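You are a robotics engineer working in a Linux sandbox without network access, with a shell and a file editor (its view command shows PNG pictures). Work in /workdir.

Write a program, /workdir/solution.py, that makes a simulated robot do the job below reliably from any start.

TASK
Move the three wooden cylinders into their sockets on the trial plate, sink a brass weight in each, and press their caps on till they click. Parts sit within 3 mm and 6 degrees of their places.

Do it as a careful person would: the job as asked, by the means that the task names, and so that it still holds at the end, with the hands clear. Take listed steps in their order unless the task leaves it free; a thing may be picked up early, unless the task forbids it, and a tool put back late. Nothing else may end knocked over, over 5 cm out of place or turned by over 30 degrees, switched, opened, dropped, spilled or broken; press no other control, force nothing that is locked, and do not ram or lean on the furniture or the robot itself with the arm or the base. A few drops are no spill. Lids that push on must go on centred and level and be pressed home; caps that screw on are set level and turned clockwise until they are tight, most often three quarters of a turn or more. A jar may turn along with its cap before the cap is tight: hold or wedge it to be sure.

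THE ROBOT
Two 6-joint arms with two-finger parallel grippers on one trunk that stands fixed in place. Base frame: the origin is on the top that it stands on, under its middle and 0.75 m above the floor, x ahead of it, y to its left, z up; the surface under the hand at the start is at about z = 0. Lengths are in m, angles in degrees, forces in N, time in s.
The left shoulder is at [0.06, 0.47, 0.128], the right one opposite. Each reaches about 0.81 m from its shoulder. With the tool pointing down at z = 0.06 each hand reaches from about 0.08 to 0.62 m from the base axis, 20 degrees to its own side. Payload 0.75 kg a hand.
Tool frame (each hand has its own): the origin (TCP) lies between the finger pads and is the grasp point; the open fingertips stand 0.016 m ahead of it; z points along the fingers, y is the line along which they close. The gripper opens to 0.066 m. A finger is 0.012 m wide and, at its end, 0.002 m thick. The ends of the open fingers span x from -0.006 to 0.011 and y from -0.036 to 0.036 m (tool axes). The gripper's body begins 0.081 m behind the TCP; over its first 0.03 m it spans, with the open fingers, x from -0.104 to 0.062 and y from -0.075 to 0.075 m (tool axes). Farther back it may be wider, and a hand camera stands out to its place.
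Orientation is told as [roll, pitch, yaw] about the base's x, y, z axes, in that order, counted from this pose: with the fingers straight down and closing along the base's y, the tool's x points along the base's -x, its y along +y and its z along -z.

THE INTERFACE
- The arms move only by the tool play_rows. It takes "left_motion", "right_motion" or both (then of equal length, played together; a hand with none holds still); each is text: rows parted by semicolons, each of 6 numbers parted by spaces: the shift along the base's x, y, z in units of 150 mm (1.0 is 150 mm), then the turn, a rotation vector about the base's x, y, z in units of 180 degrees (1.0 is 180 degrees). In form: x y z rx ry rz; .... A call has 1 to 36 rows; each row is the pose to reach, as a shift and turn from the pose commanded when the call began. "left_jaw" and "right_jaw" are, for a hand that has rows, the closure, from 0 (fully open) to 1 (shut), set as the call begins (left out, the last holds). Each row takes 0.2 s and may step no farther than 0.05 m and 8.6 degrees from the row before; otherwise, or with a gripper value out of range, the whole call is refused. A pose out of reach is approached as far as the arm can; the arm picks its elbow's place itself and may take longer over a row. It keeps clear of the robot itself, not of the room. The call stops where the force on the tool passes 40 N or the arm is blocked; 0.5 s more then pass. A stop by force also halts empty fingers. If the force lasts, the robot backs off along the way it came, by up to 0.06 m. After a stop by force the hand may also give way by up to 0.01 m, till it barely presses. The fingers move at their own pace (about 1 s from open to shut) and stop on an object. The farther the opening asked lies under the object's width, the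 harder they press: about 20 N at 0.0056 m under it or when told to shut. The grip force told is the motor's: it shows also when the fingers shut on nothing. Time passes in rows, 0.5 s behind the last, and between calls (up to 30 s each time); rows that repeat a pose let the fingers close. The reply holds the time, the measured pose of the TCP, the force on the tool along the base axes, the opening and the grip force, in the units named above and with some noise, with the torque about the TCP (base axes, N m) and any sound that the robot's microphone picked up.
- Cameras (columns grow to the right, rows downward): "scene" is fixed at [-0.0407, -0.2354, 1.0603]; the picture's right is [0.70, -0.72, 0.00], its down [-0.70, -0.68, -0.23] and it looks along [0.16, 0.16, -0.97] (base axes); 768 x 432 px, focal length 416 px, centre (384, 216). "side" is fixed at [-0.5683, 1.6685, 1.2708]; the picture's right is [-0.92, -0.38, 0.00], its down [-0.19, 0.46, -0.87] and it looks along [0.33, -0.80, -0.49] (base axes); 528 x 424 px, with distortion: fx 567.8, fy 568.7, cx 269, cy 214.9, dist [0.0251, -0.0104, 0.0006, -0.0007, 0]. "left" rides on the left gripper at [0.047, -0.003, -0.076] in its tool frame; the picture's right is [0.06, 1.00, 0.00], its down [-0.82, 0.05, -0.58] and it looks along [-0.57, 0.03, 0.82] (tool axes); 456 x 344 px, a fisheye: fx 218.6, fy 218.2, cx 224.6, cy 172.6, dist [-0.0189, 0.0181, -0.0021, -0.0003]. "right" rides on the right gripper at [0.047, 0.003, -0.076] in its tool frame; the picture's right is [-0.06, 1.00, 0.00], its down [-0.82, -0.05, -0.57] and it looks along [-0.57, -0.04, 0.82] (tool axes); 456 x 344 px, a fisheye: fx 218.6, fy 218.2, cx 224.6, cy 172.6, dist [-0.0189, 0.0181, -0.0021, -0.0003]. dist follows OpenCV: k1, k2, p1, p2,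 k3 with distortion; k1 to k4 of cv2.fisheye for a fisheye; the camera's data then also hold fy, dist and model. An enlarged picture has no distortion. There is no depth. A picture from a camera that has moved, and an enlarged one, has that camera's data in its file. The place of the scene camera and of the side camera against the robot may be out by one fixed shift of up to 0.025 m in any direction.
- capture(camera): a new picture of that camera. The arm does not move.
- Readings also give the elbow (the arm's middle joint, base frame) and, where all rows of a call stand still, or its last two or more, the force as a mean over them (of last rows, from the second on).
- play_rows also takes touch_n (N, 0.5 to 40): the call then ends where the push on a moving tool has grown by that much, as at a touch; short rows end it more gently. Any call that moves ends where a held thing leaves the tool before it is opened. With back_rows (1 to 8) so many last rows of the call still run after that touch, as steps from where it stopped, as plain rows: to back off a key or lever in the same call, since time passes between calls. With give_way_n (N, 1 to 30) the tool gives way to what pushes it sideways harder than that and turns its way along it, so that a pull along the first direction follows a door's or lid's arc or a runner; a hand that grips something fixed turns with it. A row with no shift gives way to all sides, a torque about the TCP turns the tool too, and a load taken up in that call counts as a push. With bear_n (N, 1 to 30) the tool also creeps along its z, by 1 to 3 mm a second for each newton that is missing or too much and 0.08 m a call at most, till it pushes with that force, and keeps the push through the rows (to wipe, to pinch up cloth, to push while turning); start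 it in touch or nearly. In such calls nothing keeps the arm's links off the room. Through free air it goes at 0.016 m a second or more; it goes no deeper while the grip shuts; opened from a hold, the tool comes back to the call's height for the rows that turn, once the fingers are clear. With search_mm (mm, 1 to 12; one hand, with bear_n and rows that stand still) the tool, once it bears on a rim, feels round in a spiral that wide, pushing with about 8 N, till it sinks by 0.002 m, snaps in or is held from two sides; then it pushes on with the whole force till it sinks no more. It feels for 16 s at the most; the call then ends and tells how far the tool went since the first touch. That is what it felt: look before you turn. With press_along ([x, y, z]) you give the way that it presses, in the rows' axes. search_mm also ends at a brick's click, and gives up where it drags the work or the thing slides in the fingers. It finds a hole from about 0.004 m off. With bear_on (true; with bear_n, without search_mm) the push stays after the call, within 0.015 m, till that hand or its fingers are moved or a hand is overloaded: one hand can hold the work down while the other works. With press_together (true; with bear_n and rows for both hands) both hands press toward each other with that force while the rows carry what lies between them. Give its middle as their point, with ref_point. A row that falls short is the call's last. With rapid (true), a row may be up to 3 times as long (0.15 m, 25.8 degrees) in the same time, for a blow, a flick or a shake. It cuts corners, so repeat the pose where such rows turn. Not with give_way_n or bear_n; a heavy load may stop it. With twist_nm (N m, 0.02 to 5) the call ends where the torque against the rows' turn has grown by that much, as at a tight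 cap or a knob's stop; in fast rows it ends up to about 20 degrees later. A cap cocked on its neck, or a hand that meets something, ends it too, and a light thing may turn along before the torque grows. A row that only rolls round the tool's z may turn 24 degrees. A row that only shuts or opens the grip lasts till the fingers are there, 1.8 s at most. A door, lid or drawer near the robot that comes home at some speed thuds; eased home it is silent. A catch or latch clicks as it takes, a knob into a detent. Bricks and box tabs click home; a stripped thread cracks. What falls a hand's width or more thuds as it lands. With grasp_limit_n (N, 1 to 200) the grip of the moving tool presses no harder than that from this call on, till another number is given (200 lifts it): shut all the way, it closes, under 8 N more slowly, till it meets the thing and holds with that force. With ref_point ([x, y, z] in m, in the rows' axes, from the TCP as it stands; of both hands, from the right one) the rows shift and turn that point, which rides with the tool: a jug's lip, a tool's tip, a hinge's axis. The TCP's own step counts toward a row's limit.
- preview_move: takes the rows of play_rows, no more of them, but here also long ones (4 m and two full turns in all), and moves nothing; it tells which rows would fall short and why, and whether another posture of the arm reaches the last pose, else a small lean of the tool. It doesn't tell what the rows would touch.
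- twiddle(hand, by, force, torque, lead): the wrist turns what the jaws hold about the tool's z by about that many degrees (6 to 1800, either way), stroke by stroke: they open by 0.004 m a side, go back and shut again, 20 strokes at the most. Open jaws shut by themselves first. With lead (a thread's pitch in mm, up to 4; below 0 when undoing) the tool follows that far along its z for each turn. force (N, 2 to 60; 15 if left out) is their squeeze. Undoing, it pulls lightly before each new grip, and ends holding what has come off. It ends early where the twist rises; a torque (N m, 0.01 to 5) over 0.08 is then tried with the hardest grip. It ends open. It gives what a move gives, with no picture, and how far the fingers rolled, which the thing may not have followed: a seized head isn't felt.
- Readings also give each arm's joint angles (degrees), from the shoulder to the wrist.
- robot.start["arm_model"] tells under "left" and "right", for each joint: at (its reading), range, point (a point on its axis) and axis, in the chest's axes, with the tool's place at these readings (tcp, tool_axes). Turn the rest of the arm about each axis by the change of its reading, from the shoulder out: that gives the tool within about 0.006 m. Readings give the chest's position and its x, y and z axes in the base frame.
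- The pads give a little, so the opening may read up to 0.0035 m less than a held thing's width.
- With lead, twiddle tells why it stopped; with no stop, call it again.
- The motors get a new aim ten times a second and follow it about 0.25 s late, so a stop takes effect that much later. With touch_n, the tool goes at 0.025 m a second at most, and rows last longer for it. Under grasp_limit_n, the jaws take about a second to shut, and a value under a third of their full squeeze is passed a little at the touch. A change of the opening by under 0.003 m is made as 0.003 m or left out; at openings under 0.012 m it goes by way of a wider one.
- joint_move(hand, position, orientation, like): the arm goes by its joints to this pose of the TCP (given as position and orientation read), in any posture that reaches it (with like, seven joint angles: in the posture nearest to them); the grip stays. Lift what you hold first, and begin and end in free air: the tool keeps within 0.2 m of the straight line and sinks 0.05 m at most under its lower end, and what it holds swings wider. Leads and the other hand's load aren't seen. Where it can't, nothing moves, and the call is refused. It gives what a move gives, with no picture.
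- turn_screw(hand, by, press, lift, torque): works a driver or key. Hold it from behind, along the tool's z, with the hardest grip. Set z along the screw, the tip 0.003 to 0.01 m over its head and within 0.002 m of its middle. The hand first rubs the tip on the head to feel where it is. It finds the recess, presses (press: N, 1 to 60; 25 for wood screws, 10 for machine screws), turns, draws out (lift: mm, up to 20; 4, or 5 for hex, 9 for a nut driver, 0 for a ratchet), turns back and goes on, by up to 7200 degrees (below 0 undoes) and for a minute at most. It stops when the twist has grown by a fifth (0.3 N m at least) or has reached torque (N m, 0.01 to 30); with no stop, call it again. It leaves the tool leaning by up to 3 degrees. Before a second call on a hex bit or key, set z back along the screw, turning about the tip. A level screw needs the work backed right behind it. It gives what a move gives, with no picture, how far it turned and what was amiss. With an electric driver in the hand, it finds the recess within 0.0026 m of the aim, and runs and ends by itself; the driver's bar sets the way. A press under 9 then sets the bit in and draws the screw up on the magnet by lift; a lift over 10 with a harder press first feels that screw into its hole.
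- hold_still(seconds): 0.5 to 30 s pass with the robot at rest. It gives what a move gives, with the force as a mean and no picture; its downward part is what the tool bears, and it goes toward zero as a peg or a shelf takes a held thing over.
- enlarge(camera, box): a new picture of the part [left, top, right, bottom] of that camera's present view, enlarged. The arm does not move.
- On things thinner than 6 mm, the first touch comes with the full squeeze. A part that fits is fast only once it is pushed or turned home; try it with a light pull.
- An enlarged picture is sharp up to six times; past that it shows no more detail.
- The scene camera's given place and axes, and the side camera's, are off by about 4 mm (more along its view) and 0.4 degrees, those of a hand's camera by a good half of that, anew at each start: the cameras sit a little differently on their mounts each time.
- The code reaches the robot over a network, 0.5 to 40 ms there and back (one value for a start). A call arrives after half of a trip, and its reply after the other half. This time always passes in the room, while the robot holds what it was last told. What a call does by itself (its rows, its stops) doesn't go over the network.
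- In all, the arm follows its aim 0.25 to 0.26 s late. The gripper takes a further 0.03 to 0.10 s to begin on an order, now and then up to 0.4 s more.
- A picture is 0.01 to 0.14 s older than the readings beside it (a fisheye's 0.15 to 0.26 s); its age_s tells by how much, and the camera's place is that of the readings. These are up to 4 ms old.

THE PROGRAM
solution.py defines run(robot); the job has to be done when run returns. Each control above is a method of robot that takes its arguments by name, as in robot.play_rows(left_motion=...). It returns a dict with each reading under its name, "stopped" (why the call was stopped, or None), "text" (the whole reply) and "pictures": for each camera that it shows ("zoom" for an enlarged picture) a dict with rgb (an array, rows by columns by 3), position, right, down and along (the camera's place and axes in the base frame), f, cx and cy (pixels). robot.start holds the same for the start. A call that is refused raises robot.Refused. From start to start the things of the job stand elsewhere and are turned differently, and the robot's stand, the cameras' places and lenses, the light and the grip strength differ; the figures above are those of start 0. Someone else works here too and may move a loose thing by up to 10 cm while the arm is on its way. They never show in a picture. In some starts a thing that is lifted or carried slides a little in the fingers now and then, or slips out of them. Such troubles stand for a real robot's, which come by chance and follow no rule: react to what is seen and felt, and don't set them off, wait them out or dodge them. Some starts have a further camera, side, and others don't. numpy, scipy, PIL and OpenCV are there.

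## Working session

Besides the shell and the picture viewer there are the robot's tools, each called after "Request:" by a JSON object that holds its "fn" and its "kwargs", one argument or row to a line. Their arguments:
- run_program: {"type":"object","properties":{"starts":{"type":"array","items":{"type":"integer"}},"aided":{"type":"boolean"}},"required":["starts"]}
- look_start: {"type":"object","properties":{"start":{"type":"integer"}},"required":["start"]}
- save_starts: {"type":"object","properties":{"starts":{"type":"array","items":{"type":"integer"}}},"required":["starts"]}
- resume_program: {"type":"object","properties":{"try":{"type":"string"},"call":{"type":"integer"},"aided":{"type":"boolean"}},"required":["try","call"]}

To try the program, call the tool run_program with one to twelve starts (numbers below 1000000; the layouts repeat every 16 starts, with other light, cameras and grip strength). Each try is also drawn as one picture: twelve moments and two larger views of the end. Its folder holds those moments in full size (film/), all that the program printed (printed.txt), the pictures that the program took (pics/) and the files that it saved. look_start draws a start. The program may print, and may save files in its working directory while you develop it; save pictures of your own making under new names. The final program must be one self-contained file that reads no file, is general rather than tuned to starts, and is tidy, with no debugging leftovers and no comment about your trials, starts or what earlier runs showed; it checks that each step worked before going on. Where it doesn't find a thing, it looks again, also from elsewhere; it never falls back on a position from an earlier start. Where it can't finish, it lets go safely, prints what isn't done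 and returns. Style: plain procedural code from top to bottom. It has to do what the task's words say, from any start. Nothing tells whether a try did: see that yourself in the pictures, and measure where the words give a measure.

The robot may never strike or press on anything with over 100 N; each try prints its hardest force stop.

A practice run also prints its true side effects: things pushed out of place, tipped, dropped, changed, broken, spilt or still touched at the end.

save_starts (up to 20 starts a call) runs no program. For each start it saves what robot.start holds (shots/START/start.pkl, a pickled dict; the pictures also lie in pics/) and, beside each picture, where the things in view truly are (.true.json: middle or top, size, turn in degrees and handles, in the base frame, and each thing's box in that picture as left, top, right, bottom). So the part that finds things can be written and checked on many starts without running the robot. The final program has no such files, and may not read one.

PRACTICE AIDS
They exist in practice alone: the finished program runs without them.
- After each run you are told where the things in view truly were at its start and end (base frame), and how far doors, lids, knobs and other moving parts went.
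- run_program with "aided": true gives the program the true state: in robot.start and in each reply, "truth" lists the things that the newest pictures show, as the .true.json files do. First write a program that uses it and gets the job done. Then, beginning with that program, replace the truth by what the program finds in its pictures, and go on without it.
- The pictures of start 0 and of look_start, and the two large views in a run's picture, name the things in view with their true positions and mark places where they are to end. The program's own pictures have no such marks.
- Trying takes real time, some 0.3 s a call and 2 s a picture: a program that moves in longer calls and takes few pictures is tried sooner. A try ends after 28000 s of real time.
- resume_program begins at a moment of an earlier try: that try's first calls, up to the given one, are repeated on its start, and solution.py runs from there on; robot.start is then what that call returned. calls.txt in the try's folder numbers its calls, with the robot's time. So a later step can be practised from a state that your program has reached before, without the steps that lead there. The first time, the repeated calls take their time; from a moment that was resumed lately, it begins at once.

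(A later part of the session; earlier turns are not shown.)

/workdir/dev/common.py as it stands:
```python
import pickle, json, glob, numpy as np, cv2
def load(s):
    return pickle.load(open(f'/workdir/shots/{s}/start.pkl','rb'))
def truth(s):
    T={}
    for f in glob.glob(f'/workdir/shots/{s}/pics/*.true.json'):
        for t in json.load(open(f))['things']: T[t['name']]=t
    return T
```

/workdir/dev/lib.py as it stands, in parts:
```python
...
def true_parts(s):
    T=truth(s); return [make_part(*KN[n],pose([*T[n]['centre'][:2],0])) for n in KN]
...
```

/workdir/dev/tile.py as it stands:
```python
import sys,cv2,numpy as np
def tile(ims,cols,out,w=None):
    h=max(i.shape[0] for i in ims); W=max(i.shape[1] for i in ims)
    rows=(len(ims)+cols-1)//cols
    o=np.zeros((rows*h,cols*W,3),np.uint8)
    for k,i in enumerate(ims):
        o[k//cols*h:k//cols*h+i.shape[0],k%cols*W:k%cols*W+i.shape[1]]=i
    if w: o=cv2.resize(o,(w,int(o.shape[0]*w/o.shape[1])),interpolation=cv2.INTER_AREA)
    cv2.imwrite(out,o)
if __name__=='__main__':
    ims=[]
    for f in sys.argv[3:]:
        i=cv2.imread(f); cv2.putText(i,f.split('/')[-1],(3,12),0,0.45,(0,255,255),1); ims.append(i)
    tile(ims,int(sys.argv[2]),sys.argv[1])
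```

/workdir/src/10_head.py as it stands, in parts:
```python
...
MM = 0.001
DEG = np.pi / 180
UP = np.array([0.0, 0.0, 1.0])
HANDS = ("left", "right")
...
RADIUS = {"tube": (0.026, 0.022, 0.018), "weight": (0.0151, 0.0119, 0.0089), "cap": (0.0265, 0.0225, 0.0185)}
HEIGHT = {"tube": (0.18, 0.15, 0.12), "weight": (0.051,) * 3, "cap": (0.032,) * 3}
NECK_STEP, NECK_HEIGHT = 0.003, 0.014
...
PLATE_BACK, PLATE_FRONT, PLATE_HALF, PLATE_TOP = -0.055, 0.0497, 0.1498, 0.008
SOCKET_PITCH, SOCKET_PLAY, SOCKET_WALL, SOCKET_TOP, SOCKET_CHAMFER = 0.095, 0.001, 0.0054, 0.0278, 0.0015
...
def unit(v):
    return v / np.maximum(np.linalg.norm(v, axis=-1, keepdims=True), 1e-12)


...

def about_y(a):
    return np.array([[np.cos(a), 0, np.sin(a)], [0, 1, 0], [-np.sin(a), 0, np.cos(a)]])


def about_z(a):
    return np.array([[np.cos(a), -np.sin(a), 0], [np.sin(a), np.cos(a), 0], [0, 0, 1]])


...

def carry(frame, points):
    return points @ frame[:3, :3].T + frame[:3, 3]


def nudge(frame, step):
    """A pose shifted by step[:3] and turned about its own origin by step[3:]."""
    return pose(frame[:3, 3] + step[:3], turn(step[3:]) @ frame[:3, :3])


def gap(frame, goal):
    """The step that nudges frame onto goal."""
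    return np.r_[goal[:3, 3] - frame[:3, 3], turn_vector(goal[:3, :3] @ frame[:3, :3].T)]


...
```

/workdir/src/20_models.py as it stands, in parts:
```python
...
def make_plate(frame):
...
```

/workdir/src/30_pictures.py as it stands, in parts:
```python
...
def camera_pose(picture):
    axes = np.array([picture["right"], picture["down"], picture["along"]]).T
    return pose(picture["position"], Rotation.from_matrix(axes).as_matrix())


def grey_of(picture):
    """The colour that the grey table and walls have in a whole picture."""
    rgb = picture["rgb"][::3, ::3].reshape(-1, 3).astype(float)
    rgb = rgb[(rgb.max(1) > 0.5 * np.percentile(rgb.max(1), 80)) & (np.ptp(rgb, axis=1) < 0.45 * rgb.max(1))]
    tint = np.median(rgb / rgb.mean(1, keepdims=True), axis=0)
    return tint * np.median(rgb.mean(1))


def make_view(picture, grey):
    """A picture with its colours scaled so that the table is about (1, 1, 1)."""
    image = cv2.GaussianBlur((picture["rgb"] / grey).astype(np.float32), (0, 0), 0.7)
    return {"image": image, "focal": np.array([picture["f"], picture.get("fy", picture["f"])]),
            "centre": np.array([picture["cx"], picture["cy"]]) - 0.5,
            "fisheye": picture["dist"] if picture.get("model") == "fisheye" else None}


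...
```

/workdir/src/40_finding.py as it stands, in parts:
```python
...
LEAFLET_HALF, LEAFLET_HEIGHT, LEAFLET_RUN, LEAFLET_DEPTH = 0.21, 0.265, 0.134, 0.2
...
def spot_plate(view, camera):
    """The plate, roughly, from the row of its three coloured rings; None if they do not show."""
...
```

View /workdir/start0/pics/000_scene.png

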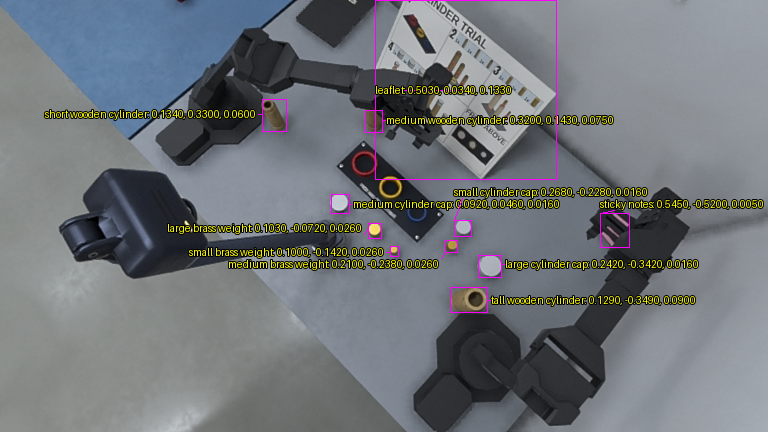

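View /workdir/start0/pics/000_side.png

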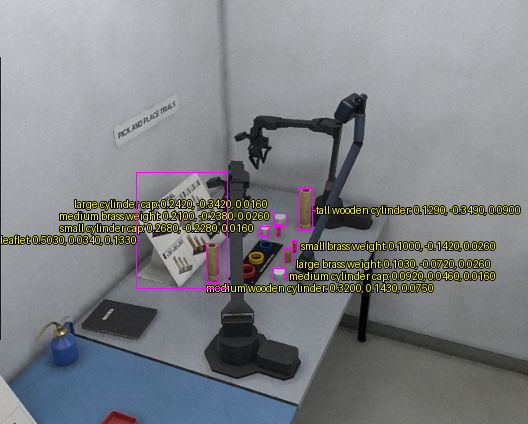

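```bash
cd /workdir/dev && python -c "
from common import *
import numpy as np
for s in range(16):
    T=truth(s)
    o=f'{s:2d} '
    for n,k in [('tall wooden cylinder','T0'),('medium wooden cylinder','T1'),('short wooden cylinder','T2'),('large brass weight','W0'),('medium brass weight','W1'),('small brass weight','W2'),('large cylinder cap','C0'),('medium cylinder cap','C1'),('small cylinder cap','C2'),('trial plate','P'),('leaflet','L')]:
        o+=f'{k}(%d,%d) '%tuple(np.array(T[n]['centre'][:2])*100) if n in T else k+'(?) '
    print(o)
print(list(T.keys())); print(T['leaflet']); print(T['tall wooden cylinder'])
S=load(0); print([k for k in S]); print(S['text'][:1500])
"

```

```text
 0 T0(12,-34) T1(32,14) T2(13,33) W0(10,-7) W1(21,-23) W2(10,-14) C0(24,-34) C1(9,4) C2(26,-22) P(?) L(50,3) 
 1 T0(30,-24) T1(22,25) T2(35,31) W0(29,8) W1(38,-28) W2(7,-18) C0(15,-28) C1(-1,19) C2(0,-15) P(?) L(50,0) 
 2 T0(18,-13) T1(5,18) T2(16,29) W0(40,34) W1(1,-32) W2(32,-36) C0(13,0) C1(31,27) C2(32,-23) P(?) L(48,-1) 
 3 T0(32,-37) T1(40,-7) T2(42,28) W0(20,28) W1(42,-20) W2(43,-15) C0(10,-28) C1(34,25) C2(19,-34) P(?) L(56,-10) 
 4 T0(21,-16) T1(37,19) T2(48,19) W0(33,27) W1(47,-36) W2(37,-24) C0(19,5) C1(10,7) C2(38,-48) P(?) L(58,-9) 
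 5 T0(24,-39) T1(17,-2) T2(39,11) W0(26,21) W1(28,-26) W2(31,-30) C0(41,-35) C1(42,2) C2(45,-17) P(?) L(?) 
 6 T0(13,-2) T1(40,16) T2(6,12) W0(41,4) W1(15,-30) W2(33,-21) C0(43,-17) C1(28,34) C2(34,-48) P(?) L(60,0) 
 7 T0(32,-44) T1(42,21) T2(17,34) W0(24,16) W1(14,3) W2(27,-31) C0(33,-33) C1(45,2) C2(15,-26) P(?) L(59,-2) 
 8 T0(37,-2) T1(30,30) T2(16,31) W0(45,31) W1(38,-19) W2(33,-19) C0(28,-37) C1(17,14) C2(9,-29) P(?) L(55,1) 
 9 T0(27,-37) T1(28,22) T2(34,35) W0(21,15) W1(29,-48) W2(31,-21) C0(40,-14) C1(20,35) C2(27,-27) P(?) L(56,-11) 
10 T0(39,-12) T1(36,15) T2(20,23) W0(30,40) W1(12,-26) W2(30,-20) C0(14,-34) C1(14,14) C2(32,-29) P(?) L(55,-2) 
11 T0(17,-18) T1(31,13) T2(27,20) W0(22,14) W1(26,-23) W2(40,-44) C0(23,-31) C1(10,-1) C2(35,-33) P(?) L(52,-11) 
12 T0(22,-10) T1(21,18) T2(19,0) W0(43,8) W1(41,-11) W2(40,-25) C0(6,-17) C1(36,25) C2(42,-4) P(?) L(61,-4) 
13 T0(35,-32) T1(18,11) T2(31,22) W0(51,27) W1(20,-47) W2(34,-39) C0(38,-20) C1(20,-8) C2(12,-13) P(?) L(60,-4) 
14 T0(8,-28) T1(24,19) T2(11,22) W0(8,16) W1(24,-22) W2(42,-32) C0(19,-40) C1(32,9) C2(33,-9) P(?) L(49,5) 
15 T0(19,-32) T1(20,-9) T2(16,26) W0(24,2) W1(22,-44) W2(28,-29) C0(16,-23) C1(8,24) C2(8,-25) P(?) L(39,-1) 
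['tall wooden cylinder', 'large brass weight', 'medium wooden cylinder', 'medium brass weight', 'short wooden cylinder', 'small brass weight', 'large cylinder cap', 'medium cylinder cap', 'small cylinder cap', 'notebook', 'oil can', 'leaflet', 'sticky notes']
{'name': 'leaflet', 'centre': [0.39, -0.011, 0.133], 'size': [0.42, 0.193, 0.265], 'yaw': -94.0, 'tilt': 0, 'foot_top_z': [0.0, 0.265], 'box': [-23, 18, 83, 171]}
{'name': 'tall wooden cylinder', 'centre': [0.191, -0.326, 0.09], 'size': [0.052, 0.052, 0.18], 'yaw': -75.0, 'tilt': 0, 'foot_top_z': [0.0, 0.18]}
['stopped', 'text', 'time', 'left_position', 'left_orientation', 'left_contact_force', 'left_ft_torque', 'left_opening', 'left_grasp_force', 'left_joint angles', 'left_elbow', 'right_position', 'right_orientation', 'right_contact_force', 'right_ft_torque', 'right_opening', 'right_grasp_force', 'right_joint angles', 'right_elbow', 'chest position', 'chest axes', 'pictures', 'arm_model']
time: 0.0
left_position: [0.2873, 0.0154, 0.2146]
left_orientation: [1.2, 0.7, -0.4]
left_contact_force: [0.4, 0.6, 0.1]
left_ft_torque: [0.08, 0.01, -0.01]
left_opening: 0.066
left_grasp_force: 0.0
left_joint angles: [63.4, 35.6, 0.0, 39.6, 0.1, 106.2, 62.9]
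left_elbow: [0.16, 0.271, 0.337]
right_position: [0.3945, -0.4689, 0.2072]
right_orientation: [-0.1, 1.1, 0.2]
right_contact_force: [-1.0, -0.2, 0.1]
right_ft_torque: [-0.01, -0.03, 0.02]
right_opening: 0.066
right_grasp_force: 0.0
right_joint angles: [0.3, -3.8, 0.0, 98.5, -0.1, 86.5, 0.1]
right_elbow: [0.1, -0.4702, 0.431]
chest position: [0.0001, -0.0001, 0.1279]
chest axes: [[1.0, 0.0, 0.0], [0.0, 1.0, 0.0], [0.0, 0.0, 1.0]]
```

```bash
cd /workdir/dev && python -c "
from common import *
import numpy as np
S=load(0); print(S['arm_model']['left'])
for s in range(16):
    S=load(s);T=truth(s)
    print(s,S['chest position'],S['left_position'],S['right_position'],[ (n,np.round(np.array(t.get('centre',t.get('top'))[:2])*100).astype(int).tolist(),t.get('foot_top_z',[0,0])[1]) for n,t in T.items() if not any(k in n for k in ('cylinder','weight','leaflet'))])
"

```

```text
{'at': [63.4, 35.57, 0.0, 39.59, 0.11, 106.24, 62.94], 'range': [[-175.0, 175.0], [-104.0, 70.0], [0.0, 0.0], [2.0, 178.0], [-175.0, 175.0], [-105.0, 126.0], [-175.0, 175.0]], 'point': [[0.06, 0.47, -0.048], [0.06, 0.47, 0.0], [0.06, 0.47, 0.0], [0.1598, 0.2707, 0.2094], [0.2464, 0.0978, 0.2607], [0.2896, 0.0114, 0.2863], [0.2883, 0.0135, 0.1816]], 'axis': [[0.0, 0.0, -1.0], [0.8942, 0.4477, 0.0], [0.0, 0.0, 0.0], [0.8942, 0.4477, 0.0], [-0.4328, 0.8643, -0.2562], [0.8944, 0.4473, -0.0018], [0.0125, -0.0209, 0.9997]], 'slides': [False, False, False, False, False, False, False], 'tcp': [0.2872, 0.0155, 0.0866], 'tool_axes': [[-0.9999, 0.0076, 0.0118], [0.0079, 0.9998, 0.0208], [-0.0117, 0.0209, -0.9997]]}
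0 [0.0001, -0.0001, 0.1279] [0.2873, 0.0154, 0.2146] [0.3945, -0.4689, 0.2072] [('sticky notes', [55, -52], 0.01)]
1 [0.0002, 0.0001, 0.1282] [0.275, 0.0878, 0.2769] [0.3197, -0.1472, 0.2165] []
2 [0.0001, 0.0001, 0.1279] [0.3169, 0.1583, 0.2675] [0.3276, -0.1276, 0.2158] []
3 [0.0, 0.0, 0.1279] [0.3964, 0.472, 0.2937] [0.3157, -0.3225, 0.2981] [('notebook', [60, 48], 0.013), ('oil can', [64, 72], 0.186)]
4 [0.0, 0.0001, 0.1279] [0.3401, 0.093, 0.2155] [0.3434, -0.2387, 0.2502] []
5 [-0.0001, 0.0001, 0.1282] [0.3948, 0.4693, 0.2022] [0.2981, -0.2951, 0.3439] [('notebook', [60, 43], 0.013), ('oil can', [64, 67], 0.186), ('scrap tray', [34, 83], 0.026)]
6 [-0.0001, -0.0001, 0.128] [0.344, 0.0771, 0.2153] [0.2924, -0.1997, 0.3099] []
7 [0.0001, 0.0001, 0.128] [0.3489, 0.0458, 0.2145] [0.3038, -0.2889, 0.3231] []
8 [-0.0001, -0.0001, 0.128] [0.3728, 0.1882, 0.2162] [0.321, -0.1465, 0.2165] [('notebook', [56, 53], 0.013)]
9 [-0.0, -0.0, 0.1279] [0.3368, 0.1046, 0.2152] [0.3164, -0.1562, 0.2169] []
10 [0.0001, -0.0, 0.1279] [0.3387, 0.0973, 0.2156] [0.3646, -0.2019, 0.2162] [('sticky notes', [60, -47], 0.01)]
11 [-0.0001, 0.0001, 0.128] [0.2875, 0.0073, 0.2145] [0.4026, -0.3536, 0.2175] [('sticky notes', [60, -57], 0.01)]
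12 [0.0002, -0.0001, 0.128] [0.3407, 0.0908, 0.2153] [0.3111, -0.1662, 0.2393] []
13 [0.0001, 0.0001, 0.1282] [0.343, 0.083, 0.2374] [0.3919, -0.2461, 0.2168] [('sticky notes', [64, -52], 0.01)]
14 [0.0001, 0.0002, 0.1279] [0.2859, 0.0222, 0.2154] [0.3918, -0.32, 0.2172] [('sticky notes', [55, -52], 0.01)]
15 [-0.0002, 0.0, 0.1278] [0.3946, 0.4682, 0.2019] [0.2816, -0.3103, 0.3329] [('notebook', [40, 48], 0.013), ('oil can', [44, 72], 0.186), ('sticky notes', [44, -52], 0.01)]
```

```bash
cd /workdir && python - <<'EOF'
import re
s=open('src/10_head.py').read()
a=s.index('def about_y'); b=s.index('def carry')
s=s[:a]+'''def about(axis, angle):
    """The rotation about the base's axis "x", "y" or "z", for one angle or an array of them."""
    k, i, j = np.roll([0, 1, 2], -"xyz".index(axis))
    rot = np.zeros((*np.shape(angle), 3, 3))
    rot[..., k, k] = 1
    rot[..., i, i] = rot[..., j, j] = np.cos(angle)
    rot[..., j, i], rot[..., i, j] = np.sin(angle), -np.sin(angle)
    return rot


def pose(at, rot=np.eye(3)):
    matrix = np.zeros((*np.shape(at)[:-1], 4, 4))
    matrix[..., :3, :3], matrix[..., :3, 3], matrix[..., 3, 3] = rot, at, 1
    return matrix


def raised(frame, height):
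    return pose(frame[:3, 3] + np.multiply.outer(height, UP), frame[:3, :3])


'''+s[b:]
open('src/10_head.py','w').write(s)
s=open('src/40_finding.py').read()
s=s.replace('about_z(','about("z", ')
open('src/40_finding.py','w').write(s)
EOF
cat > src/50_arms.py <<'EOF'
# ---------------------------------------------------------------- the arms

SHOULDER = {"left": np.array([0.06, 0.47, 0.128]), "right": np.array([0.06, -0.47, 0.128])}
UPPER_ARM, FOREARM, HAND_LENGTH, LONGEST_REACH = 0.30585, 0.3, 0.1997, 0.578
JOINT_RANGE = np.array([[-150, -85, 0, -100, 15, -160], [150, 77, 158, 100, 121, 160]]) * DEG
TOOL_DOWN = np.diag([-1.0, 1.0, -1.0])
FULL_OPENING = 0.066
FRICTION_LAG = np.array([0.35, 0.5, 0.45, 0.2, 0.2, 0.2]) * DEG
MOST_ROWS = 36

# The longest shift and turn in one row.
BRISK, CALM, GENTLE = (0.035, 7 * DEG), (0.014, 3 * DEG), (0.005, 1 * DEG)


def forward(hand, joints):
    """The tool's pose for these joint angles."""
    q = np.moveaxis(joints, -1, 0)
    forearm = about("z", q[0]) @ about("y", q[1] + q[2])
    rot = forearm @ about("z", q[3]) @ about("y", q[4]) @ about("z", q[5])
    return pose(elbow_place(hand, joints) + FOREARM * forearm[..., 2] + HAND_LENGTH * rot[..., 2], rot)


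def elbow_place(hand, joints):
    return SHOULDER[hand] + UPPER_ARM * (about("z", joints[..., 0]) @ about("y", joints[..., 1]))[..., 2]


def wrist_place(tool):
    return tool[..., :3, 3] - HAND_LENGTH * tool[..., :3, 2]


def inverse(hand, tool):
    """The joint angles, elbow up, for this pose of the tool."""
    x, y, z = np.moveaxis(wrist_place(tool) - SHOULDER[hand], -1, 0)
    elbow = np.arccos(np.clip((x * x + y * y + z * z - UPPER_ARM ** 2 - FOREARM ** 2) / (2 * UPPER_ARM * FOREARM), -1, 1))
    shoulder = np.arctan2(np.hypot(x, y), z) - np.arctan2(FOREARM * np.sin(elbow), UPPER_ARM + FOREARM * np.cos(elbow))
    waist = np.arctan2(y, x)
    m = about("y", -shoulder - elbow) @ about("z", -waist) @ tool[..., :3, :3]
    return np.stack([waist, shoulder, elbow, np.arctan2(m[..., 1, 2], m[..., 0, 2]),
                     np.arccos(np.clip(m[..., 2, 2], -1, 1)), np.arctan2(m[..., 2, 1], -m[..., 2, 0])], -1)


def read_tool(hand, reply):
    rot = Rotation.from_euler("xyz", reply[hand + "_orientation"], degrees=True).as_matrix()
    return pose(reply[hand + "_position"], rot @ TOOL_DOWN)


def make_arm(robot, hand):
    """An arm's state.

    joints are the angles as read; the true ones lie off by offsets, known with the covariance doubt.
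    The command leads the joints by sag, and by FRICTION_LAG in the sense in which they last ran.
    mount is the camera's pose in tool axes, and grip that of the held part.
    """
    tool = read_tool(hand, robot.start)
    return {"robot": robot, "hand": hand, "command": tool, "joints": inverse(hand, tool),
            "opening": robot.start[hand + "_opening"], "sag": np.zeros(6), "sense": np.zeros(6),
            "offsets": np.zeros(6), "doubt": np.diag(np.array([1, 1, 1, 2.5, 2.5, 3.5]) * DEG) ** 2,
            "mount": np.linalg.inv(tool) @ camera_pose(robot.start["pictures"][hand]), "held": None, "grip": None}


def true_tool(arm):
    return forward(arm["hand"], arm["joints"] + arm["offsets"])


def play(arm, commands, opening=None, **options):
    """Play one call of commanded poses and take in its readings."""
    hand = arm["hand"]
    rows = [gap(arm["command"], command) / np.repeat([0.15, np.pi], 3) for command in commands]
    options[hand + "_motion"] = "; ".join(" ".join(f"{value:.6f}" for value in row) for row in rows)
    if opening is not None:
        options[hand + "_jaw"] = float(np.clip(1 - opening / FULL_OPENING, 0, 1))
    reply = arm["robot"].play_rows(**options)
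    tool = read_tool(hand, reply)
    joints = inverse(hand, tool)
    drift = 0.01 * np.linalg.norm(joints - arm["joints"]) + 0.03 * DEG
    arm.update(command=tool if reply["stopped"] else commands[-1], joints=joints, opening=reply[hand + "_opening"],
               doubt=arm["doubt"] + np.eye(6) * drift ** 2)
    return reply


def set_opening(arm, opening):
    """Move the fingers and wait until they have come to rest."""
    play(arm, [arm["command"]] * 2, opening)
    for _ in range(4):
        before = arm["opening"]
        play(arm, [arm["command"]])
        if abs(arm["opening"] - before) < 0.4 * MM:
            break


def follow(arm, path, pace, in_touch=False):
    """Run through a path of true joint angles, with the command leading by what sag and friction take."""
    hand = arm["hand"]
    path = np.vstack([arm["joints"], path - arm["offsets"]])
    tools = forward(hand, path)
    lengths = np.cumsum([0] + [max(np.linalg.norm(gap(a, b).reshape(2, 3), axis=1) / pace)
                               for a, b in zip(tools, tools[1:])])
    count = int(lengths[-1]) + 3
    strides = np.minimum(np.minimum(np.arange(count), np.arange(count)[::-1]) + 1, 3)
    stations = np.cumsum(np.r_[0, strides]) / strides.sum() * lengths[-1]
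    path = np.array([np.interp(stations, lengths, angles) for angles in path.T]).T
    commands = []
    for before, joints in zip(path, path[1:]):
        arm["sense"] = np.clip(arm["sense"] + (joints - before) / (0.05 * DEG), -1, 1)
        goal = forward(hand, joints + arm["sag"] + arm["sense"] * FRICTION_LAG)
        last = commands[-1] if commands else arm["command"]
        step = gap(last, goal)
        pieces = int(max(np.linalg.norm(step.reshape(2, 3), axis=1) / (0.048, 8.4 * DEG))) + 1
        commands += [nudge(last, step * (k + 1) / pieces) for k in range(pieces)]
    for first in range(0, len(commands), MOST_ROWS):
        reply = play(arm, commands[first:first + MOST_ROWS])
        if reply["stopped"]:
            return reply
    if not in_touch:
        arm["sag"] = inverse(hand, arm["command"]) - arm["joints"] - arm["sense"] * FRICTION_LAG
    return reply


def straight_path(hand, start, goal):
    return inverse(hand, np.array([nudge(start, gap(start, goal) * share) for share in np.linspace(0, 1, 9)[1:]]))


def move(arm, goal, pace, in_touch=False):
    """Take the tool along a straight line to a true pose."""
    return follow(arm, straight_path(arm["hand"], true_tool(arm), goal), pace, in_touch)


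def run_up(arm, goal):
    """Come down to a pose afresh. Every joint has to run, as one that sticks makes no small steps."""
    joints = inverse(arm["hand"], goal)
    back = inverse(arm["hand"], raised(goal, 0.012)) - joints
    back = np.where(back > 1e-4, 1, -1) * np.maximum(abs(back), 0.8 * DEG)
    follow(arm, (joints + back)[None], CALM, True)
    return follow(arm, joints[None], GENTLE)


EOF
cat > src/60_planning.py <<'EOF'
# ---------------------------------------------------------------- keeping clear of things
# A stance places the tool from its shoulder: bearing, distance, height, twist from the bearing, forward tilt.

# Balls that cover the gripper, in tool axes: x, y, z, radius, and the share of the opening that adds to y.
HAND_BALLS = np.array(
    [(x, y, -88, 20, 0) for x in (-10, 10) for y in (-62, -21, 21, 62)]
    + [(-104, 0, -118, 35, 0), (-60, 0, -122, 24, 0), (49, 0, -88, 18, 0), (0, 0, -128, 42, 0), (0, 0, -165, 42, 0)]
    + [(x, side * y, z, radius, side * 500) for side in (-1, 1)
       for x, y, z, radius in ((3, 2, 11, 6), (2, 4, -3, 10), (1, 9, -24, 17), (0, 16, -54, 26))]) * MM
AMPLE = 0.03
TABLE_HALF_WIDTH = 0.66
MAST = [((0, 0, 0), (0, 0, 0.04), 0.052), ((0, 0, 0), (0, 0, 0.11), 0.042), ((0, 0, 0.07), (-0.22, 0, 0.68), 0.035)]


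def stance_tool(hand, stance):
    bearing, distance, height, twist, tilt = np.moveaxis(stance, -1, 0)
    x, y, _ = SHOULDER[hand]
    return pose(np.stack([x + distance * np.cos(bearing), y + distance * np.sin(bearing), height], -1),
                about("z", bearing + twist) @ about("y", -tilt) @ TOOL_DOWN)


def tool_stance(hand, tool):
    x, y, _ = tool[:3, 3] - SHOULDER[hand]
    bearing = np.arctan2(y, x)
    rot = about("z", -bearing) @ tool[:3, :3] @ TOOL_DOWN
    return np.array([bearing, np.hypot(x, y), tool[2, 3], np.arctan2(-rot[0, 1], rot[1, 1]),
                     np.arctan2(rot[2, 0], rot[2, 2])])


def arm_balls(hand, tools, opening, load=()):
    """The centres and radii of balls that cover an arm and its load at each of the tool's poses."""
    local = np.vstack([HAND_BALLS, *load])
    points = local[:, :3] + np.outer(local[:, 4] * opening, (0, 1, 0))
    joints = inverse(hand, tools)
    elbow, wrist = elbow_place(hand, joints)[:, None], wrist_place(tools)[:, None]
    centres = [points @ tools[:, :3, :3].transpose(0, 2, 1) + tools[:, None, :3, 3],
               elbow + np.linspace(0, 1, 6)[:, None] * (wrist - elbow),
               elbow + np.array([[0.2], [0.4], [0.6], [0.8]]) * (SHOULDER[hand] - elbow)]
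    return np.concatenate(centres, 1), np.r_[local[:, 3], np.full(10, 0.045)], joints


def load_balls(part, grip):
    """Balls, in tool axes, that cover a held part."""
    radius, height = part["radius"], part["height"]
    levels = np.linspace(0.45 * radius, height - 0.45 * radius, int(height / radius / 1.2) + 1)
    return [(*carry(grip, level * UP), 1.1 * radius, 0) for level in levels]


def make_obstacles(job, hand, parts):
    """What an arm has to keep off: posts (foot, head, radius), the planes round the leaflet, and a floor."""
    other = HANDS[hand == "left"]
    posts = [*MAST, (SHOULDER[hand] * [1, 1, 0], SHOULDER[hand] * [1, 1, 0.2], 0.11),
             (SHOULDER[other] * [1, 1, 0], SHOULDER[other] + 0.5 * UP, 0.11),
             (SHOULDER[other] + (0.2, 0, 0.17), SHOULDER[other] + (0.2, 0, 0.5), 0.13)]
    for size in range(3):
        foot = socket_place(job["plate"], size) * [1, 1, 0]
        posts.append((foot, foot + SOCKET_TOP * UP, RADIUS["tube"][size] + SOCKET_PLAY + SOCKET_WALL))
    posts += [(part["pose"][:3, 3], carry(part["pose"], part["height"] * UP), part["radius"]) for part in parts]
    feet, heads, radii = (np.array(column, float) for column in zip(*posts))
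    corners = [(x, y, z) for y in (-LEAFLET_HALF, LEAFLET_HALF) for x, z in
               ((0, 0), (LEAFLET_RUN, LEAFLET_HEIGHT), (LEAFLET_DEPTH, LEAFLET_HEIGHT), (LEAFLET_DEPTH, 0))]
    planes = np.unique(ConvexHull(carry(job["leaflet"], np.array(corners))).equations.round(6), axis=0)
    return {"middle": (feet + heads) / 2, "axis": unit(heads - feet), "half": np.linalg.norm(heads - feet, axis=1) / 2,
            "radius": radii, "planes": planes, "floor": 0.0}


def socket_place(plate, size):
    return carry(plate["pose"], np.array([0, (1 - size) * SOCKET_PITCH, PLATE_TOP]))


def distance_to(obstacles, points):
    """How far points lie from the nearest post or the leaflet."""
    flat = points.reshape(-1, 3).astype(np.float32)
    middle, axis, half, radius = (obstacles[key].astype(np.float32) for key in ("middle", "axis", "half", "radius"))
    along = axis @ flat.T - (axis * middle).sum(1)[:, None]
    square = (flat ** 2).sum(1) - 2 * middle @ flat.T + (middle ** 2).sum(1)[:, None]
    side, end = np.sqrt(np.maximum(square - along ** 2, 0)) - radius[:, None], abs(along) - half[:, None]
    posts = np.sqrt(np.maximum(side, 0) ** 2 + np.maximum(end, 0) ** 2) + np.minimum(np.maximum(side, end), 0)
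    leaflet = (obstacles["planes"][:, :3] @ flat.T + obstacles["planes"][:, 3:]).max(0)
    return np.minimum(posts.min(0), leaflet).reshape(points.shape[:-1])


def clearance(hand, tools, opening, load, obstacles):
    """The room that the arm has at each of the tool's poses; below zero if it touches or cannot reach."""
    centres, radii, joints = arm_balls(hand, tools, opening, load)
    room = np.minimum(distance_to(obstacles, centres), TABLE_HALF_WIDTH - abs(centres[..., 1]))
    count = len(HAND_BALLS) + len(load)
    own = np.linalg.norm((centres[:, :count] - SHOULDER[hand])[..., :2], axis=-1) - 0.07
    floor = centres[:, :count, 2] - obstacles["floor"] + np.where(radii[:count] < 0.011, AMPLE, 0.005)
    room[:, :count] = np.minimum(room[:, :count], np.minimum(own, floor))
    slack = np.minimum(0.2 * np.minimum(joints - JOINT_RANGE[0], JOINT_RANGE[1] - joints).min(1),
                       LONGEST_REACH - np.linalg.norm(wrist_place(tools) - SHOULDER[hand], axis=1))
    return np.minimum((room - radii).min(1), 3 * slack)


def plan_path(hand, start, goal, opening, load, obstacles):
    """A smooth way between two poses of the tool, as poses, and by how much it falls short of a safe room."""
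    ends = np.array([tool_stance(hand, start), tool_stance(hand, goal)])
    scale = np.array([0.35, 1, 1, 0.08, 0.15])
    knots, line = np.r_[0, 0, 0, 1, 2, 3, 3, 3] / 3, ends[0] + np.array([[0], [1], [3], [5], [6]]) / 6 * np.diff(ends, axis=0)
    end_room = clearance(hand, stance_tool(hand, ends), opening, load, obstacles)

    def judge(points, count):
        stances = BSpline(knots, np.eye(5), 2)(np.linspace(0, 1, count)) @ points
        tools = stance_tool(hand, stances)
        room = clearance(hand, tools.reshape(-1, 4, 4), opening, load, obstacles).reshape(-1, count)
        from_ends = np.linalg.norm((stances[:, :, None] - ends) * scale, axis=-1)
        lack = np.maximum(np.minimum((end_room + 0.3 * from_ends).min(2), 1.5 * AMPLE) - room, 0)
        length = np.sqrt(((np.diff(stances, axis=1) * scale) ** 2).sum((1, 2)) * count)
        return length + 20 * lack.max(1) + 30 * lack.mean(1), tools, room.min(1)

    chance = np.random.default_rng(0)
    best, best_cost = line, np.inf
    for lift in (0.03, 0.12, 0.06):
        mean = line + np.outer((0, 1, 1, 1, 0), (0, 0, lift, 0, 0))
        width = np.outer((0, 1, 1, 1, 0), 0.05 / scale)
        for _ in range(7):
            trials = mean + width * chance.standard_normal((100, 5, 5))
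            trials[0], trials[1] = mean, best
            costs = judge(trials, 28)[0]
            if costs.min() < best_cost:
                best, best_cost = trials[costs.argmin()], costs.min()
            chosen = trials[np.argsort(costs)[:12]]
            mean, width = chosen.mean(0), 0.3 * width + 0.7 * chosen.std(0)
        _, tools, room = judge(best[None], 80)
        if room[0] > min(AMPLE, *end_room) - 3 * MM:
            break
    return tools[0], room[0]


EOF
cat > src/65_choosing.py <<'EOF'
# ---------------------------------------------------------------- choosing how to carry a part

PAD = np.array([0.003, 0.0, 0.007])
GRASP_DEPTH = {"tube": 0.028, "weight": 0.010, "cap": 0.014}
SINK = {"tube": SOCKET_TOP - PLATE_TOP, "weight": 0.029, "cap": NECK_HEIGHT}
LIFT = {"tube": 0.06, "weight": 0.05, "cap": 0.05}
TILTS = np.arange(0, 41, 5) * DEG
TWISTS = np.arange(-150, 151, 10) * DEG


def grip_of(part, tilt):
    """A standing part's pose in the axes of a tool that holds it with this tilt."""
    rot = (about("y", -tilt) @ TOOL_DOWN).T
    return pose(PAD - rot[:, 2] * (part["height"] - GRASP_DEPTH[part["kind"]]), rot)


def wide_opening(part):
    return min(2 * part["radius"] + 0.022, FULL_OPENING)


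def holding_tools(hand, place, grip, twists):
    """The tool's poses that hold a part upright with its foot at place."""
    x, y, _ = place - SHOULDER[hand]
    tool = np.linalg.inv(grip)
    yaws = np.arctan2(y, x) + twists - np.arctan2(-tool[0, 1], tool[1, 1])
    return pose(np.tile(place, (len(twists), 1)), about("z", yaws)) @ tool


def best_hold(hand, part, place, grip, obstacles, twists=TWISTS):
    """The roomiest pose of the tool to take or leave a part at a place, and its merit."""
    tools = holding_tools(hand, place, grip, twists)
    column = np.repeat(tools[None], 3, 0)
    column[..., 2, 3] += np.array([[0], [0.5], [1]]) * LIFT[part["kind"]]
    room = clearance(hand, column.reshape(-1, 4, 4), wide_opening(part), (), obstacles).reshape(3, -1).min(0)
    merit = np.minimum(room, AMPLE) - 0.001 * abs(twists)
    return merit.max(), tools[merit.argmax()]


EOF
cat > dev/layouts.py <<'EOF'
from lib import *
def layout(s):
    T=truth(s);p=load(s)['pictures']['scene'];v=make_view(p,grey_of(p));c=camera_pose(p)
    pl=spot_plate(v,c)
    xy=np.round((pl['pose'][:2,3]-[.315,.03])/.05)*.05+[.315,.03] if pl else np.array([.315,-.07])
    L=T.get('leaflet',{'centre':[.58,-.05],'yaw':-90})
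    R=about('z',(L['yaw']+90)*DEG)
    return {'plate':make_plate(pose([*xy,0])),'leaflet':pose(np.r_[L['centre'][:2],0]-R[:,0]*.0965,R),'parts':true_parts(s)}
if __name__=='__main__':
    pickle.dump([layout(s) for s in range(16)],open('/workdir/tmp/layouts.pkl','wb'))
EOF
cat > dev/t4.py <<'EOF'
from lib import *
J=pickle.load(open('/workdir/tmp/layouts.pkl','rb'))
for s,job in enumerate(J):
    print(s,job['plate']['pose'][:2,3]*100,job['leaflet'][:2,3]*100)
    parts=job['parts']
    for n in [2,1,0,3,4,5,6,7,8]:
        p=parts[n];others=[q for q in parts if q is not p]
        tgt=socket_place(job['plate'],p['size'])
        if p['kind']!='tube': tgt=tgt+UP*(HEIGHT['tube'][p['size']]-SINK[p['kind']])
        o=f"   {p['kind'][0]}{p['size']}"
        for h in HANDS:
            ob=make_obstacles(job,h,others);ob2=make_obstacles(job,h,[q for q in others if not(q.get('home') and q['size']==p['size'])])
            m=[min(best_hold(h,p,p['pose'][:3,3],grip_of(p,t),ob)[0],best_hold(h,p,tgt,grip_of(p,t),ob2)[0]) for t in TILTS]
            o+=' '+h[0]+' '+' '.join('%2d'%(x*1e3) if x>0 else ' .' for x in m)
            p[h]=m
        if max(max(p[h][:4]) for h in HANDS)<0.02: print(o)
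        p['pose']=pose(tgt-UP*(0.022 if p['kind']=='weight' else 0));p['home']=True
EOF
cd dev && python layouts.py && time python t4.py
```

```text
0 [21.5 -2. ] [40.65  3.57]
   t2 l  .  .  .  .  . 27 28 28 28 r  .  .  .  .  .  .  .  .  .
   t0 l  .  .  .  .  .  .  .  .  . r  .  .  .  .  7 16 19 24 27
   c0 l  .  .  .  .  .  .  .  .  . r  .  .  .  .  . 26 29 29 29
   c1 l  .  2 17 13 13 10  8  2  2 r  9  2  8 11 10  4  .  .  .
1 [21.5 -2. ] [40.96 -0.64]
   t2 l  .  .  .  .  . 29 29 29 29 r  .  .  .  .  .  .  .  .  .
   t0 l  .  .  .  .  .  .  .  .  . r  .  .  .  .  7 30 30 30 29
   w0 l  3  0  .  6  4  8 11 13 16 r  .  .  .  .  .  7  9 10 16
   c0 l  .  .  .  .  .  .  .  .  . r  .  .  .  .  . 26 29 29 28
2 [26.5  3. ] [39.   -0.39]
   t2 l  .  .  . 18 29 29 29 28 28 r  .  .  .  .  .  .  .  .  .
   t0 l  .  .  .  .  .  .  . 30 30 r  .  .  .  .  .  .  .  3 29
   w1 l  .  .  .  .  .  .  .  .  . r  .  .  . 16 17 18 18 16 14
3 [31.5 -2. ] [ 47.06 -10.34]
   t2 l  .  .  .  .  .  .  0 29 29 r  .  .  .  .  .  .  .  .  .
   t0 l  .  .  .  .  .  .  .  .  . r  .  .  .  .  .  . 23 30 30
   c0 l  .  .  .  .  .  .  .  .  . r  .  .  .  .  .  .  . 28 28
   c1 l  .  .  .  3 16 10  5  1  3 r  .  .  .  .  .  .  .  .  .
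4 [26.5 -2. ] [ 48.76 -10.11]
   t2 l  .  .  .  .  .  . 13 18 23 r  .  .  .  .  .  .  .  .  .
   t0 l  .  .  .  .  .  .  .  . 12 r  .  .  .  .  . 20 30 30 29
   c0 l  .  .  .  .  .  .  0  2  8 r  .  .  .  .  .  .  .  .  8
5 [31.5 -7. ] [48.35 -5.  ]
   t2 l  .  .  .  .  .  .  .  .  . r  .  .  .  .  .  .  .  . 21
   t0 l  .  .  .  .  .  .  .  .  . r  .  .  .  . 29 29 28 28 28
   c0 l  .  .  .  .  .  .  .  .  . r  .  .  .  .  . 30 29 29 29
   c1 l  .  .  .  .  .  .  2  .  . r  .  .  .  .  . 10 15 14 12
   c2 l  .  .  .  .  .  .  .  .  . r  6 12  8 12 20 21 19  9  4
6 [31.5 -2. ] [50.35 -0.33]
   t2 l  .  .  .  .  .  .  0 30 29 r  .  .  .  . 30 30 29 28 20
   w0 l  . 16 15 12 14 22 28 28 27 r  .  .  .  .  .  .  . 11 13
   c0 l  .  .  .  .  .  .  .  .  . r  .  .  .  .  .  .  . 28 28
   c1 l  .  .  .  3 16 10  5  1  3 r  .  .  .  .  .  .  .  .  .
7 [31.5 -2. ] [49.95 -2.7 ]
   t2 l  .  .  .  .  .  .  0 28 28 r  .  .  .  .  .  .  .  .  .
   t0 l  .  .  .  .  .  .  .  .  . r  .  .  .  .  .  . 23 30 30
   c0 l  .  .  .  .  .  .  .  .  . r  .  .  .  .  .  .  . 29 29
   c1 l  .  .  .  3 14 10  5  1  3 r  .  .  .  .  . 21 18 18 13
8 [26.5  3. ] [45.95  1.1 ]
   t2 l  .  .  . 17 29 28 28 28 28 r  .  .  .  .  .  .  .  .  .
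   t0 l  .  .  .  .  . 20 30 30 30 r  .  .  .  .  .  .  .  3 29
   c0 l  .  .  .  .  .  .  .  .  . r  .  .  .  .  .  .  .  . 26
   c1 l 16  8  8 12 17 18 16 20 28 r  .  .  .  . 10 16 17 22 27
9 [31.5 -7. ] [ 46.97 -12.27]
   t2 l  .  .  .  .  .  .  .  .  . r  .  .  .  .  .  .  .  .  .
   t1 l  .  .  .  .  . 22 30 30 30 r  .  .  .  .  .  .  .  .  .
   t0 l  .  .  .  .  .  .  .  .  . r  .  .  .  . 30 30 30 29 29
   c0 l  .  .  .  .  .  .  .  .  . r  .  .  .  .  . 15 12 12 11
   c1 l  .  .  .  .  .  .  2  .  . r  .  .  .  .  .  .  .  .  .
10 [26.5  3. ] [45.76 -2.44]
   t2 l  .  .  . 18 30 30 30 30 29 r  .  .  .  .  .  .  .  .  .
   t0 l  .  .  .  .  .  .  .  .  . r  .  .  .  .  .  .  .  3 29
   c0 l  .  .  .  .  .  .  .  .  . r  .  .  .  .  .  .  .  .  1
11 [26.5 -7. ] [ 42.35 -11.2 ]
   t2 l  .  .  .  .  .  .  .  . 10 r  .  .  .  .  .  .  .  .  .
   t1 l  .  .  .  . 21 30 30 30 30 r  .  .  .  .  .  .  .  . 28
   c0 l  .  .  .  .  .  .  .  .  . r  .  .  .  . 30 29 29 29 29
12 [31.5 -2. ] [51.75 -4.33]
   t0 l  .  .  .  .  .  . 30 30 30 r  .  .  .  .  .  . 23 30 30
   c0 l  .  .  .  .  . 20 29 29 29 r  .  .  .  .  .  .  . 29 29
   c1 l  .  .  .  3 16 10  5  1  3 r  .  .  .  .  .  .  .  .  .
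13 [31.5 -2. ] [50.95 -4.23]
   t2 l  .  .  .  .  .  .  0 30 29 r  .  .  .  .  .  .  .  .  .
   t0 l  .  .  .  .  .  .  .  .  . r  .  .  .  .  .  . 23 30 30
   w1 l  .  .  .  .  .  .  .  .  . r  .  .  4  7  6  8  8  7  6
   c0 l  .  .  .  .  .  .  .  .  . r  .  .  .  .  .  .  . 29 29
14 [21.5 -2. ] [39.66  4.86]
   t2 l  .  .  .  .  . 29 29 29 29 r  .  .  .  .  .  .  .  .  .
   t0 l  .  .  .  .  .  .  .  .  . r  .  .  .  .  7 28 28 28 28
   c0 l  .  .  .  .  .  .  .  .  . r  .  .  .  .  .  1  .  .  .
15 [11.5 -2. ] [29.37 -0.43]
   t2 l  .  .  .  .  6 23 29 24 21 r  .  .  .  .  .  .  .  .  .
   t0 l  .  .  .  .  .  .  .  .  . r  .  .  .  3 29 29 28 28 28
   c0 l  .  .  .  .  .  .  .  .  . r  .  .  .  . 21 29 28 28 28
real	0m5.345s
user	0m4.454s
sys	0m1.067s
```

```bash
cd /workdir && ls -la runs/004_start5 && ls runs/004_start5/pics | head -30 && ls runs/004_start5/pics | wc -l && head -12 runs/004_start5/calls.txt | cut -c1-200 && cat runs/004_start5/pics/$(ls runs/004_start5/pics | grep zoom | grep -v true | grep json | head -1) && cd dev && python -c "
import pickle
L=pickle.load(open('../runs/004_start5/log.pkl','rb'))
for n,k,r in L[:14]:
    print(n,[x for x in r], r['text'][:0])
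print([r for n,k,r in L if n=='play_rows'][0]['text'])
print([r for n,k,r in L if n=='capture'][0]['truth'][:3])
print([r for n,k,r in L if n=='play_rows'][-1]['truth'][:2])
"; df -h /workdir | tail -1
```

```text
total 10356
drwxr-xr-x 4 agent agent    4096 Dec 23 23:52 .
drwxr-xr-x 8 agent agent    4096 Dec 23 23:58 ..
-rw-r--r-- 1 agent agent    1723 Jan  1  1970 calls.txt
drwxr-xr-x 2 agent agent    4096 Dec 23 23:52 film
-rw-r--r-- 1 agent agent 1234748 Jan  1  1970 film.png
-rw-r--r-- 1 agent agent 9329650 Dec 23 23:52 log.pkl
drwxr-xr-x 2 agent agent    4096 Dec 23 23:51 pics
-rw-r--r-- 1 agent agent   10015 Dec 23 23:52 printed.txt
-rw-r--r-- 1 agent agent    2433 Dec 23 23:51 solution.py
000_left.json
000_left.png
000_right.json
000_right.png
000_scene.json
000_scene.png
000_side.json
000_side.png
005_left.json
005_left.png
007_left.json
007_left.png
009_left.json
009_left.png
012_left.json
012_left.png
014_left.json
014_left.png
016_left.json
016_left.png
018_left.json
018_left.png
021_left.json
021_left.png
023_left.json
023_left.png
025_left.json
025_left.png
027_left.json
027_left.png
34
1 2.0 s play_rows
2 3.7 s play_rows
3 6.6 s play_rows
4 6.7 s capture
5 8.4 s play_rows
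6 8.5 s capture
7 10.2 s play_rows
8 10.2 s capture
9 12.0 s play_rows
10 12.0 s capture
11 13.8 s play_rows
12 13.8 s capture
{"position": [0.2629, 0.0879, 0.2747], "right": [0.6043, 0.7967, 0.0092], "down": [0.6524, -0.5015, 0.5682], "along": [0.4573, -0.3374, -0.8228], "f": 295.2, "cx": 218.9, "cy": 402.7, "age_s": 0.232}start ['stopped', 'text', 'time', 'left_position', 'left_orientation', 'left_contact_force', 'left_ft_torque', 'left_opening', 'left_grasp_force', 'left_joint angles', 'left_elbow', 'right_position', 'right_orientation', 'right_contact_force', 'right_ft_torque', 'right_opening', 'right_grasp_force', 'right_joint angles', 'right_elbow', 'chest position', 'chest axes', 'truth', 'pictures', 'arm_model'] 
play_rows ['stopped', 'text', 'time', 'left_position', 'left_orientation', 'left_contact_force', 'left_ft_torque', 'left_opening', 'left_grasp_force', 'left_joint angles', 'left_elbow', 'right_position', 'right_orientation', 'right_contact_force', 'right_ft_torque', 'right_opening', 'right_grasp_force', 'right_joint angles', 'right_elbow', "right joints allow a turn about the tool's z of", 'chest position', 'chest axes', 'truth', 'pictures'] 
play_rows ['stopped', 'text', 'time', 'left_position', 'left_orientation', 'left_contact_force', 'left_ft_torque', 'left_opening', 'left_grasp_force', 'left_joint angles', 'left_elbow', 'right_position', 'right_orientation', 'right_contact_force', 'right_ft_torque', 'right_opening', 'right_grasp_force', 'right_joint angles', 'right_elbow', "left joints allow a turn about the tool's z of", 'chest position', 'chest axes', 'truth', 'pictures'] 
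play_rows ['stopped', 'text', 'time', 'left_position', 'left_orientation', 'left_contact_force', 'left_ft_torque', 'left_opening', 'left_grasp_force', 'left_joint angles', 'left_elbow', 'right_position', 'right_orientation', 'right_contact_force', 'right_ft_torque', 'right_opening', 'right_grasp_force', 'right_joint angles', 'right_elbow', "left joints allow a turn about the tool's z of", 'chest position', 'chest axes', 'truth', 'pictures'] 
capture ['stopped', 'text', 'taken', 'truth', 'pictures'] 
play_rows ['stopped', 'text', 'time', 'left_position', 'left_orientation', 'left_contact_force', 'left_ft_torque', 'left_opening', 'left_grasp_force', 'left_joint angles', 'left_elbow', 'right_position', 'right_orientation', 'right_contact_force', 'right_ft_torque', 'right_opening', 'right_grasp_force', 'right_joint angles', 'right_elbow', "left joints allow a turn about the tool's z of", 'chest position', 'chest axes', 'truth', 'pictures'] 
capture ['stopped', 'text', 'taken', 'truth', 'pictures'] 
play_rows ['stopped', 'text', 'time', 'left_position', 'left_orientation', 'left_contact_force', 'left_ft_torque', 'left_opening', 'left_grasp_force', 'left_joint angles', 'left_elbow', 'right_position', 'right_orientation', 'right_contact_force', 'right_ft_torque', 'right_opening', 'right_grasp_force', 'right_joint angles', 'right_elbow', "left joints allow a turn about the tool's z of", 'chest position', 'chest axes', 'truth', 'pictures'] 
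capture ['stopped', 'text', 'taken', 'truth', 'pictures'] 
play_rows ['stopped', 'text', 'time', 'left_position', 'left_orientation', 'left_contact_force', 'left_ft_torque', 'left_opening', 'left_grasp_force', 'left_joint angles', 'left_elbow', 'right_position', 'right_orientation', 'right_contact_force', 'right_ft_torque', 'right_opening', 'right_grasp_force', 'right_joint angles', 'right_elbow', "left joints allow a turn about the tool's z of", 'chest position', 'chest axes', 'truth', 'pictures'] 
capture ['stopped', 'text', 'taken', 'truth', 'pictures'] 
play_rows ['stopped', 'text', 'time', 'left_position', 'left_orientation', 'left_contact_force', 'left_ft_torque', 'left_opening', 'left_grasp_force', 'left_joint angles', 'left_elbow', 'right_position', 'right_orientation', 'right_contact_force', 'right_ft_torque', 'right_opening', 'right_grasp_force', 'right_joint angles', 'right_elbow', "left joints allow a turn about the tool's z of", 'chest position', 'chest axes', 'truth', 'pictures'] 
capture ['stopped', 'text', 'taken', 'truth', 'pictures'] 
play_rows ['stopped', 'text', 'time', 'left_position', 'left_orientation', 'left_contact_force', 'left_ft_torque', 'left_opening', 'left_grasp_force', 'left_joint angles', 'left_elbow', 'right_position', 'right_orientation', 'right_contact_force', 'right_ft_torque', 'right_opening', 'right_grasp_force', 'right_joint angles', 'right_elbow', "left joints allow a turn about the tool's z of", 'chest position', 'chest axes', 'truth', 'pictures'] 
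time: 2.0
left_position: [0.3948, 0.4692, 0.2022]
left_orientation: [0.1, 1.0, -0.4]
left_contact_force: [1.2, 0.4, 1.2]
left_ft_torque: [0.06, 0.05, 0.03]
left_opening: 0.066
left_grasp_force: 0.0
left_joint angles: [0.2, -3.7, 0.0, 99.4, -0.1, 85.5, -0.3]
left_elbow: [0.0999, 0.4702, 0.4308]
right_position: [0.301, -0.469, 0.3202]
right_orientation: [0.6, 0.2, -0.2]
right_contact_force: [7.0, 1.7, 6.2]
right_ft_torque: [-0.06, 0.09, -0.15]
right_opening: 0.066
right_grasp_force: 0.1
right_joint angles: [-0.3, -19.6, 0.0, 92.3, 0.7, 107.6, 0.1]
right_elbow: [0.016, -0.47, 0.431]
right joints allow a turn about the tool's z of: [170.0, -170.0]
chest position: [-0.0001, 0.0001, 0.1282]
chest axes: [[1.0, 0.0, 0.0], [0.0, 1.0, 0.0], [0.0, 0.0, 1.0]]
[{'name': 'tall wooden cylinder', 'centre': [0.242, -0.398, 0.09], 'size': [0.052, 0.052, 0.18], 'yaw': -1.0, 'tilt': 0, 'foot_top_z': [0.0, 0.18]}, {'name': 'large brass weight', 'centre': [0.265, 0.219, 0.026], 'size': [0.03, 0.03, 0.051], 'yaw': 24.0, 'tilt': 0, 'foot_top_z': [0.0, 0.051]}, {'name': 'medium wooden cylinder', 'centre': [0.173, -0.024, 0.075], 'size': [0.044, 0.044, 0.15], 'yaw': 127.0, 'tilt': 0, 'foot_top_z': [0.0, 0.15]}]
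[{'name': 'tall wooden cylinder', 'centre': [0.242, -0.398, 0.09], 'size': [0.052, 0.052, 0.18], 'yaw': -1.0, 'tilt': 0, 'foot_top_z': [0.0, 0.18]}, {'name': 'large brass weight', 'centre': [0.265, 0.219, 0.026], 'size': [0.03, 0.03, 0.051], 'yaw': 24.0, 'tilt': 0, 'foot_top_z': [0.0, 0.051]}]
/dev/vda        252G  1.6G   80G   2% /
```

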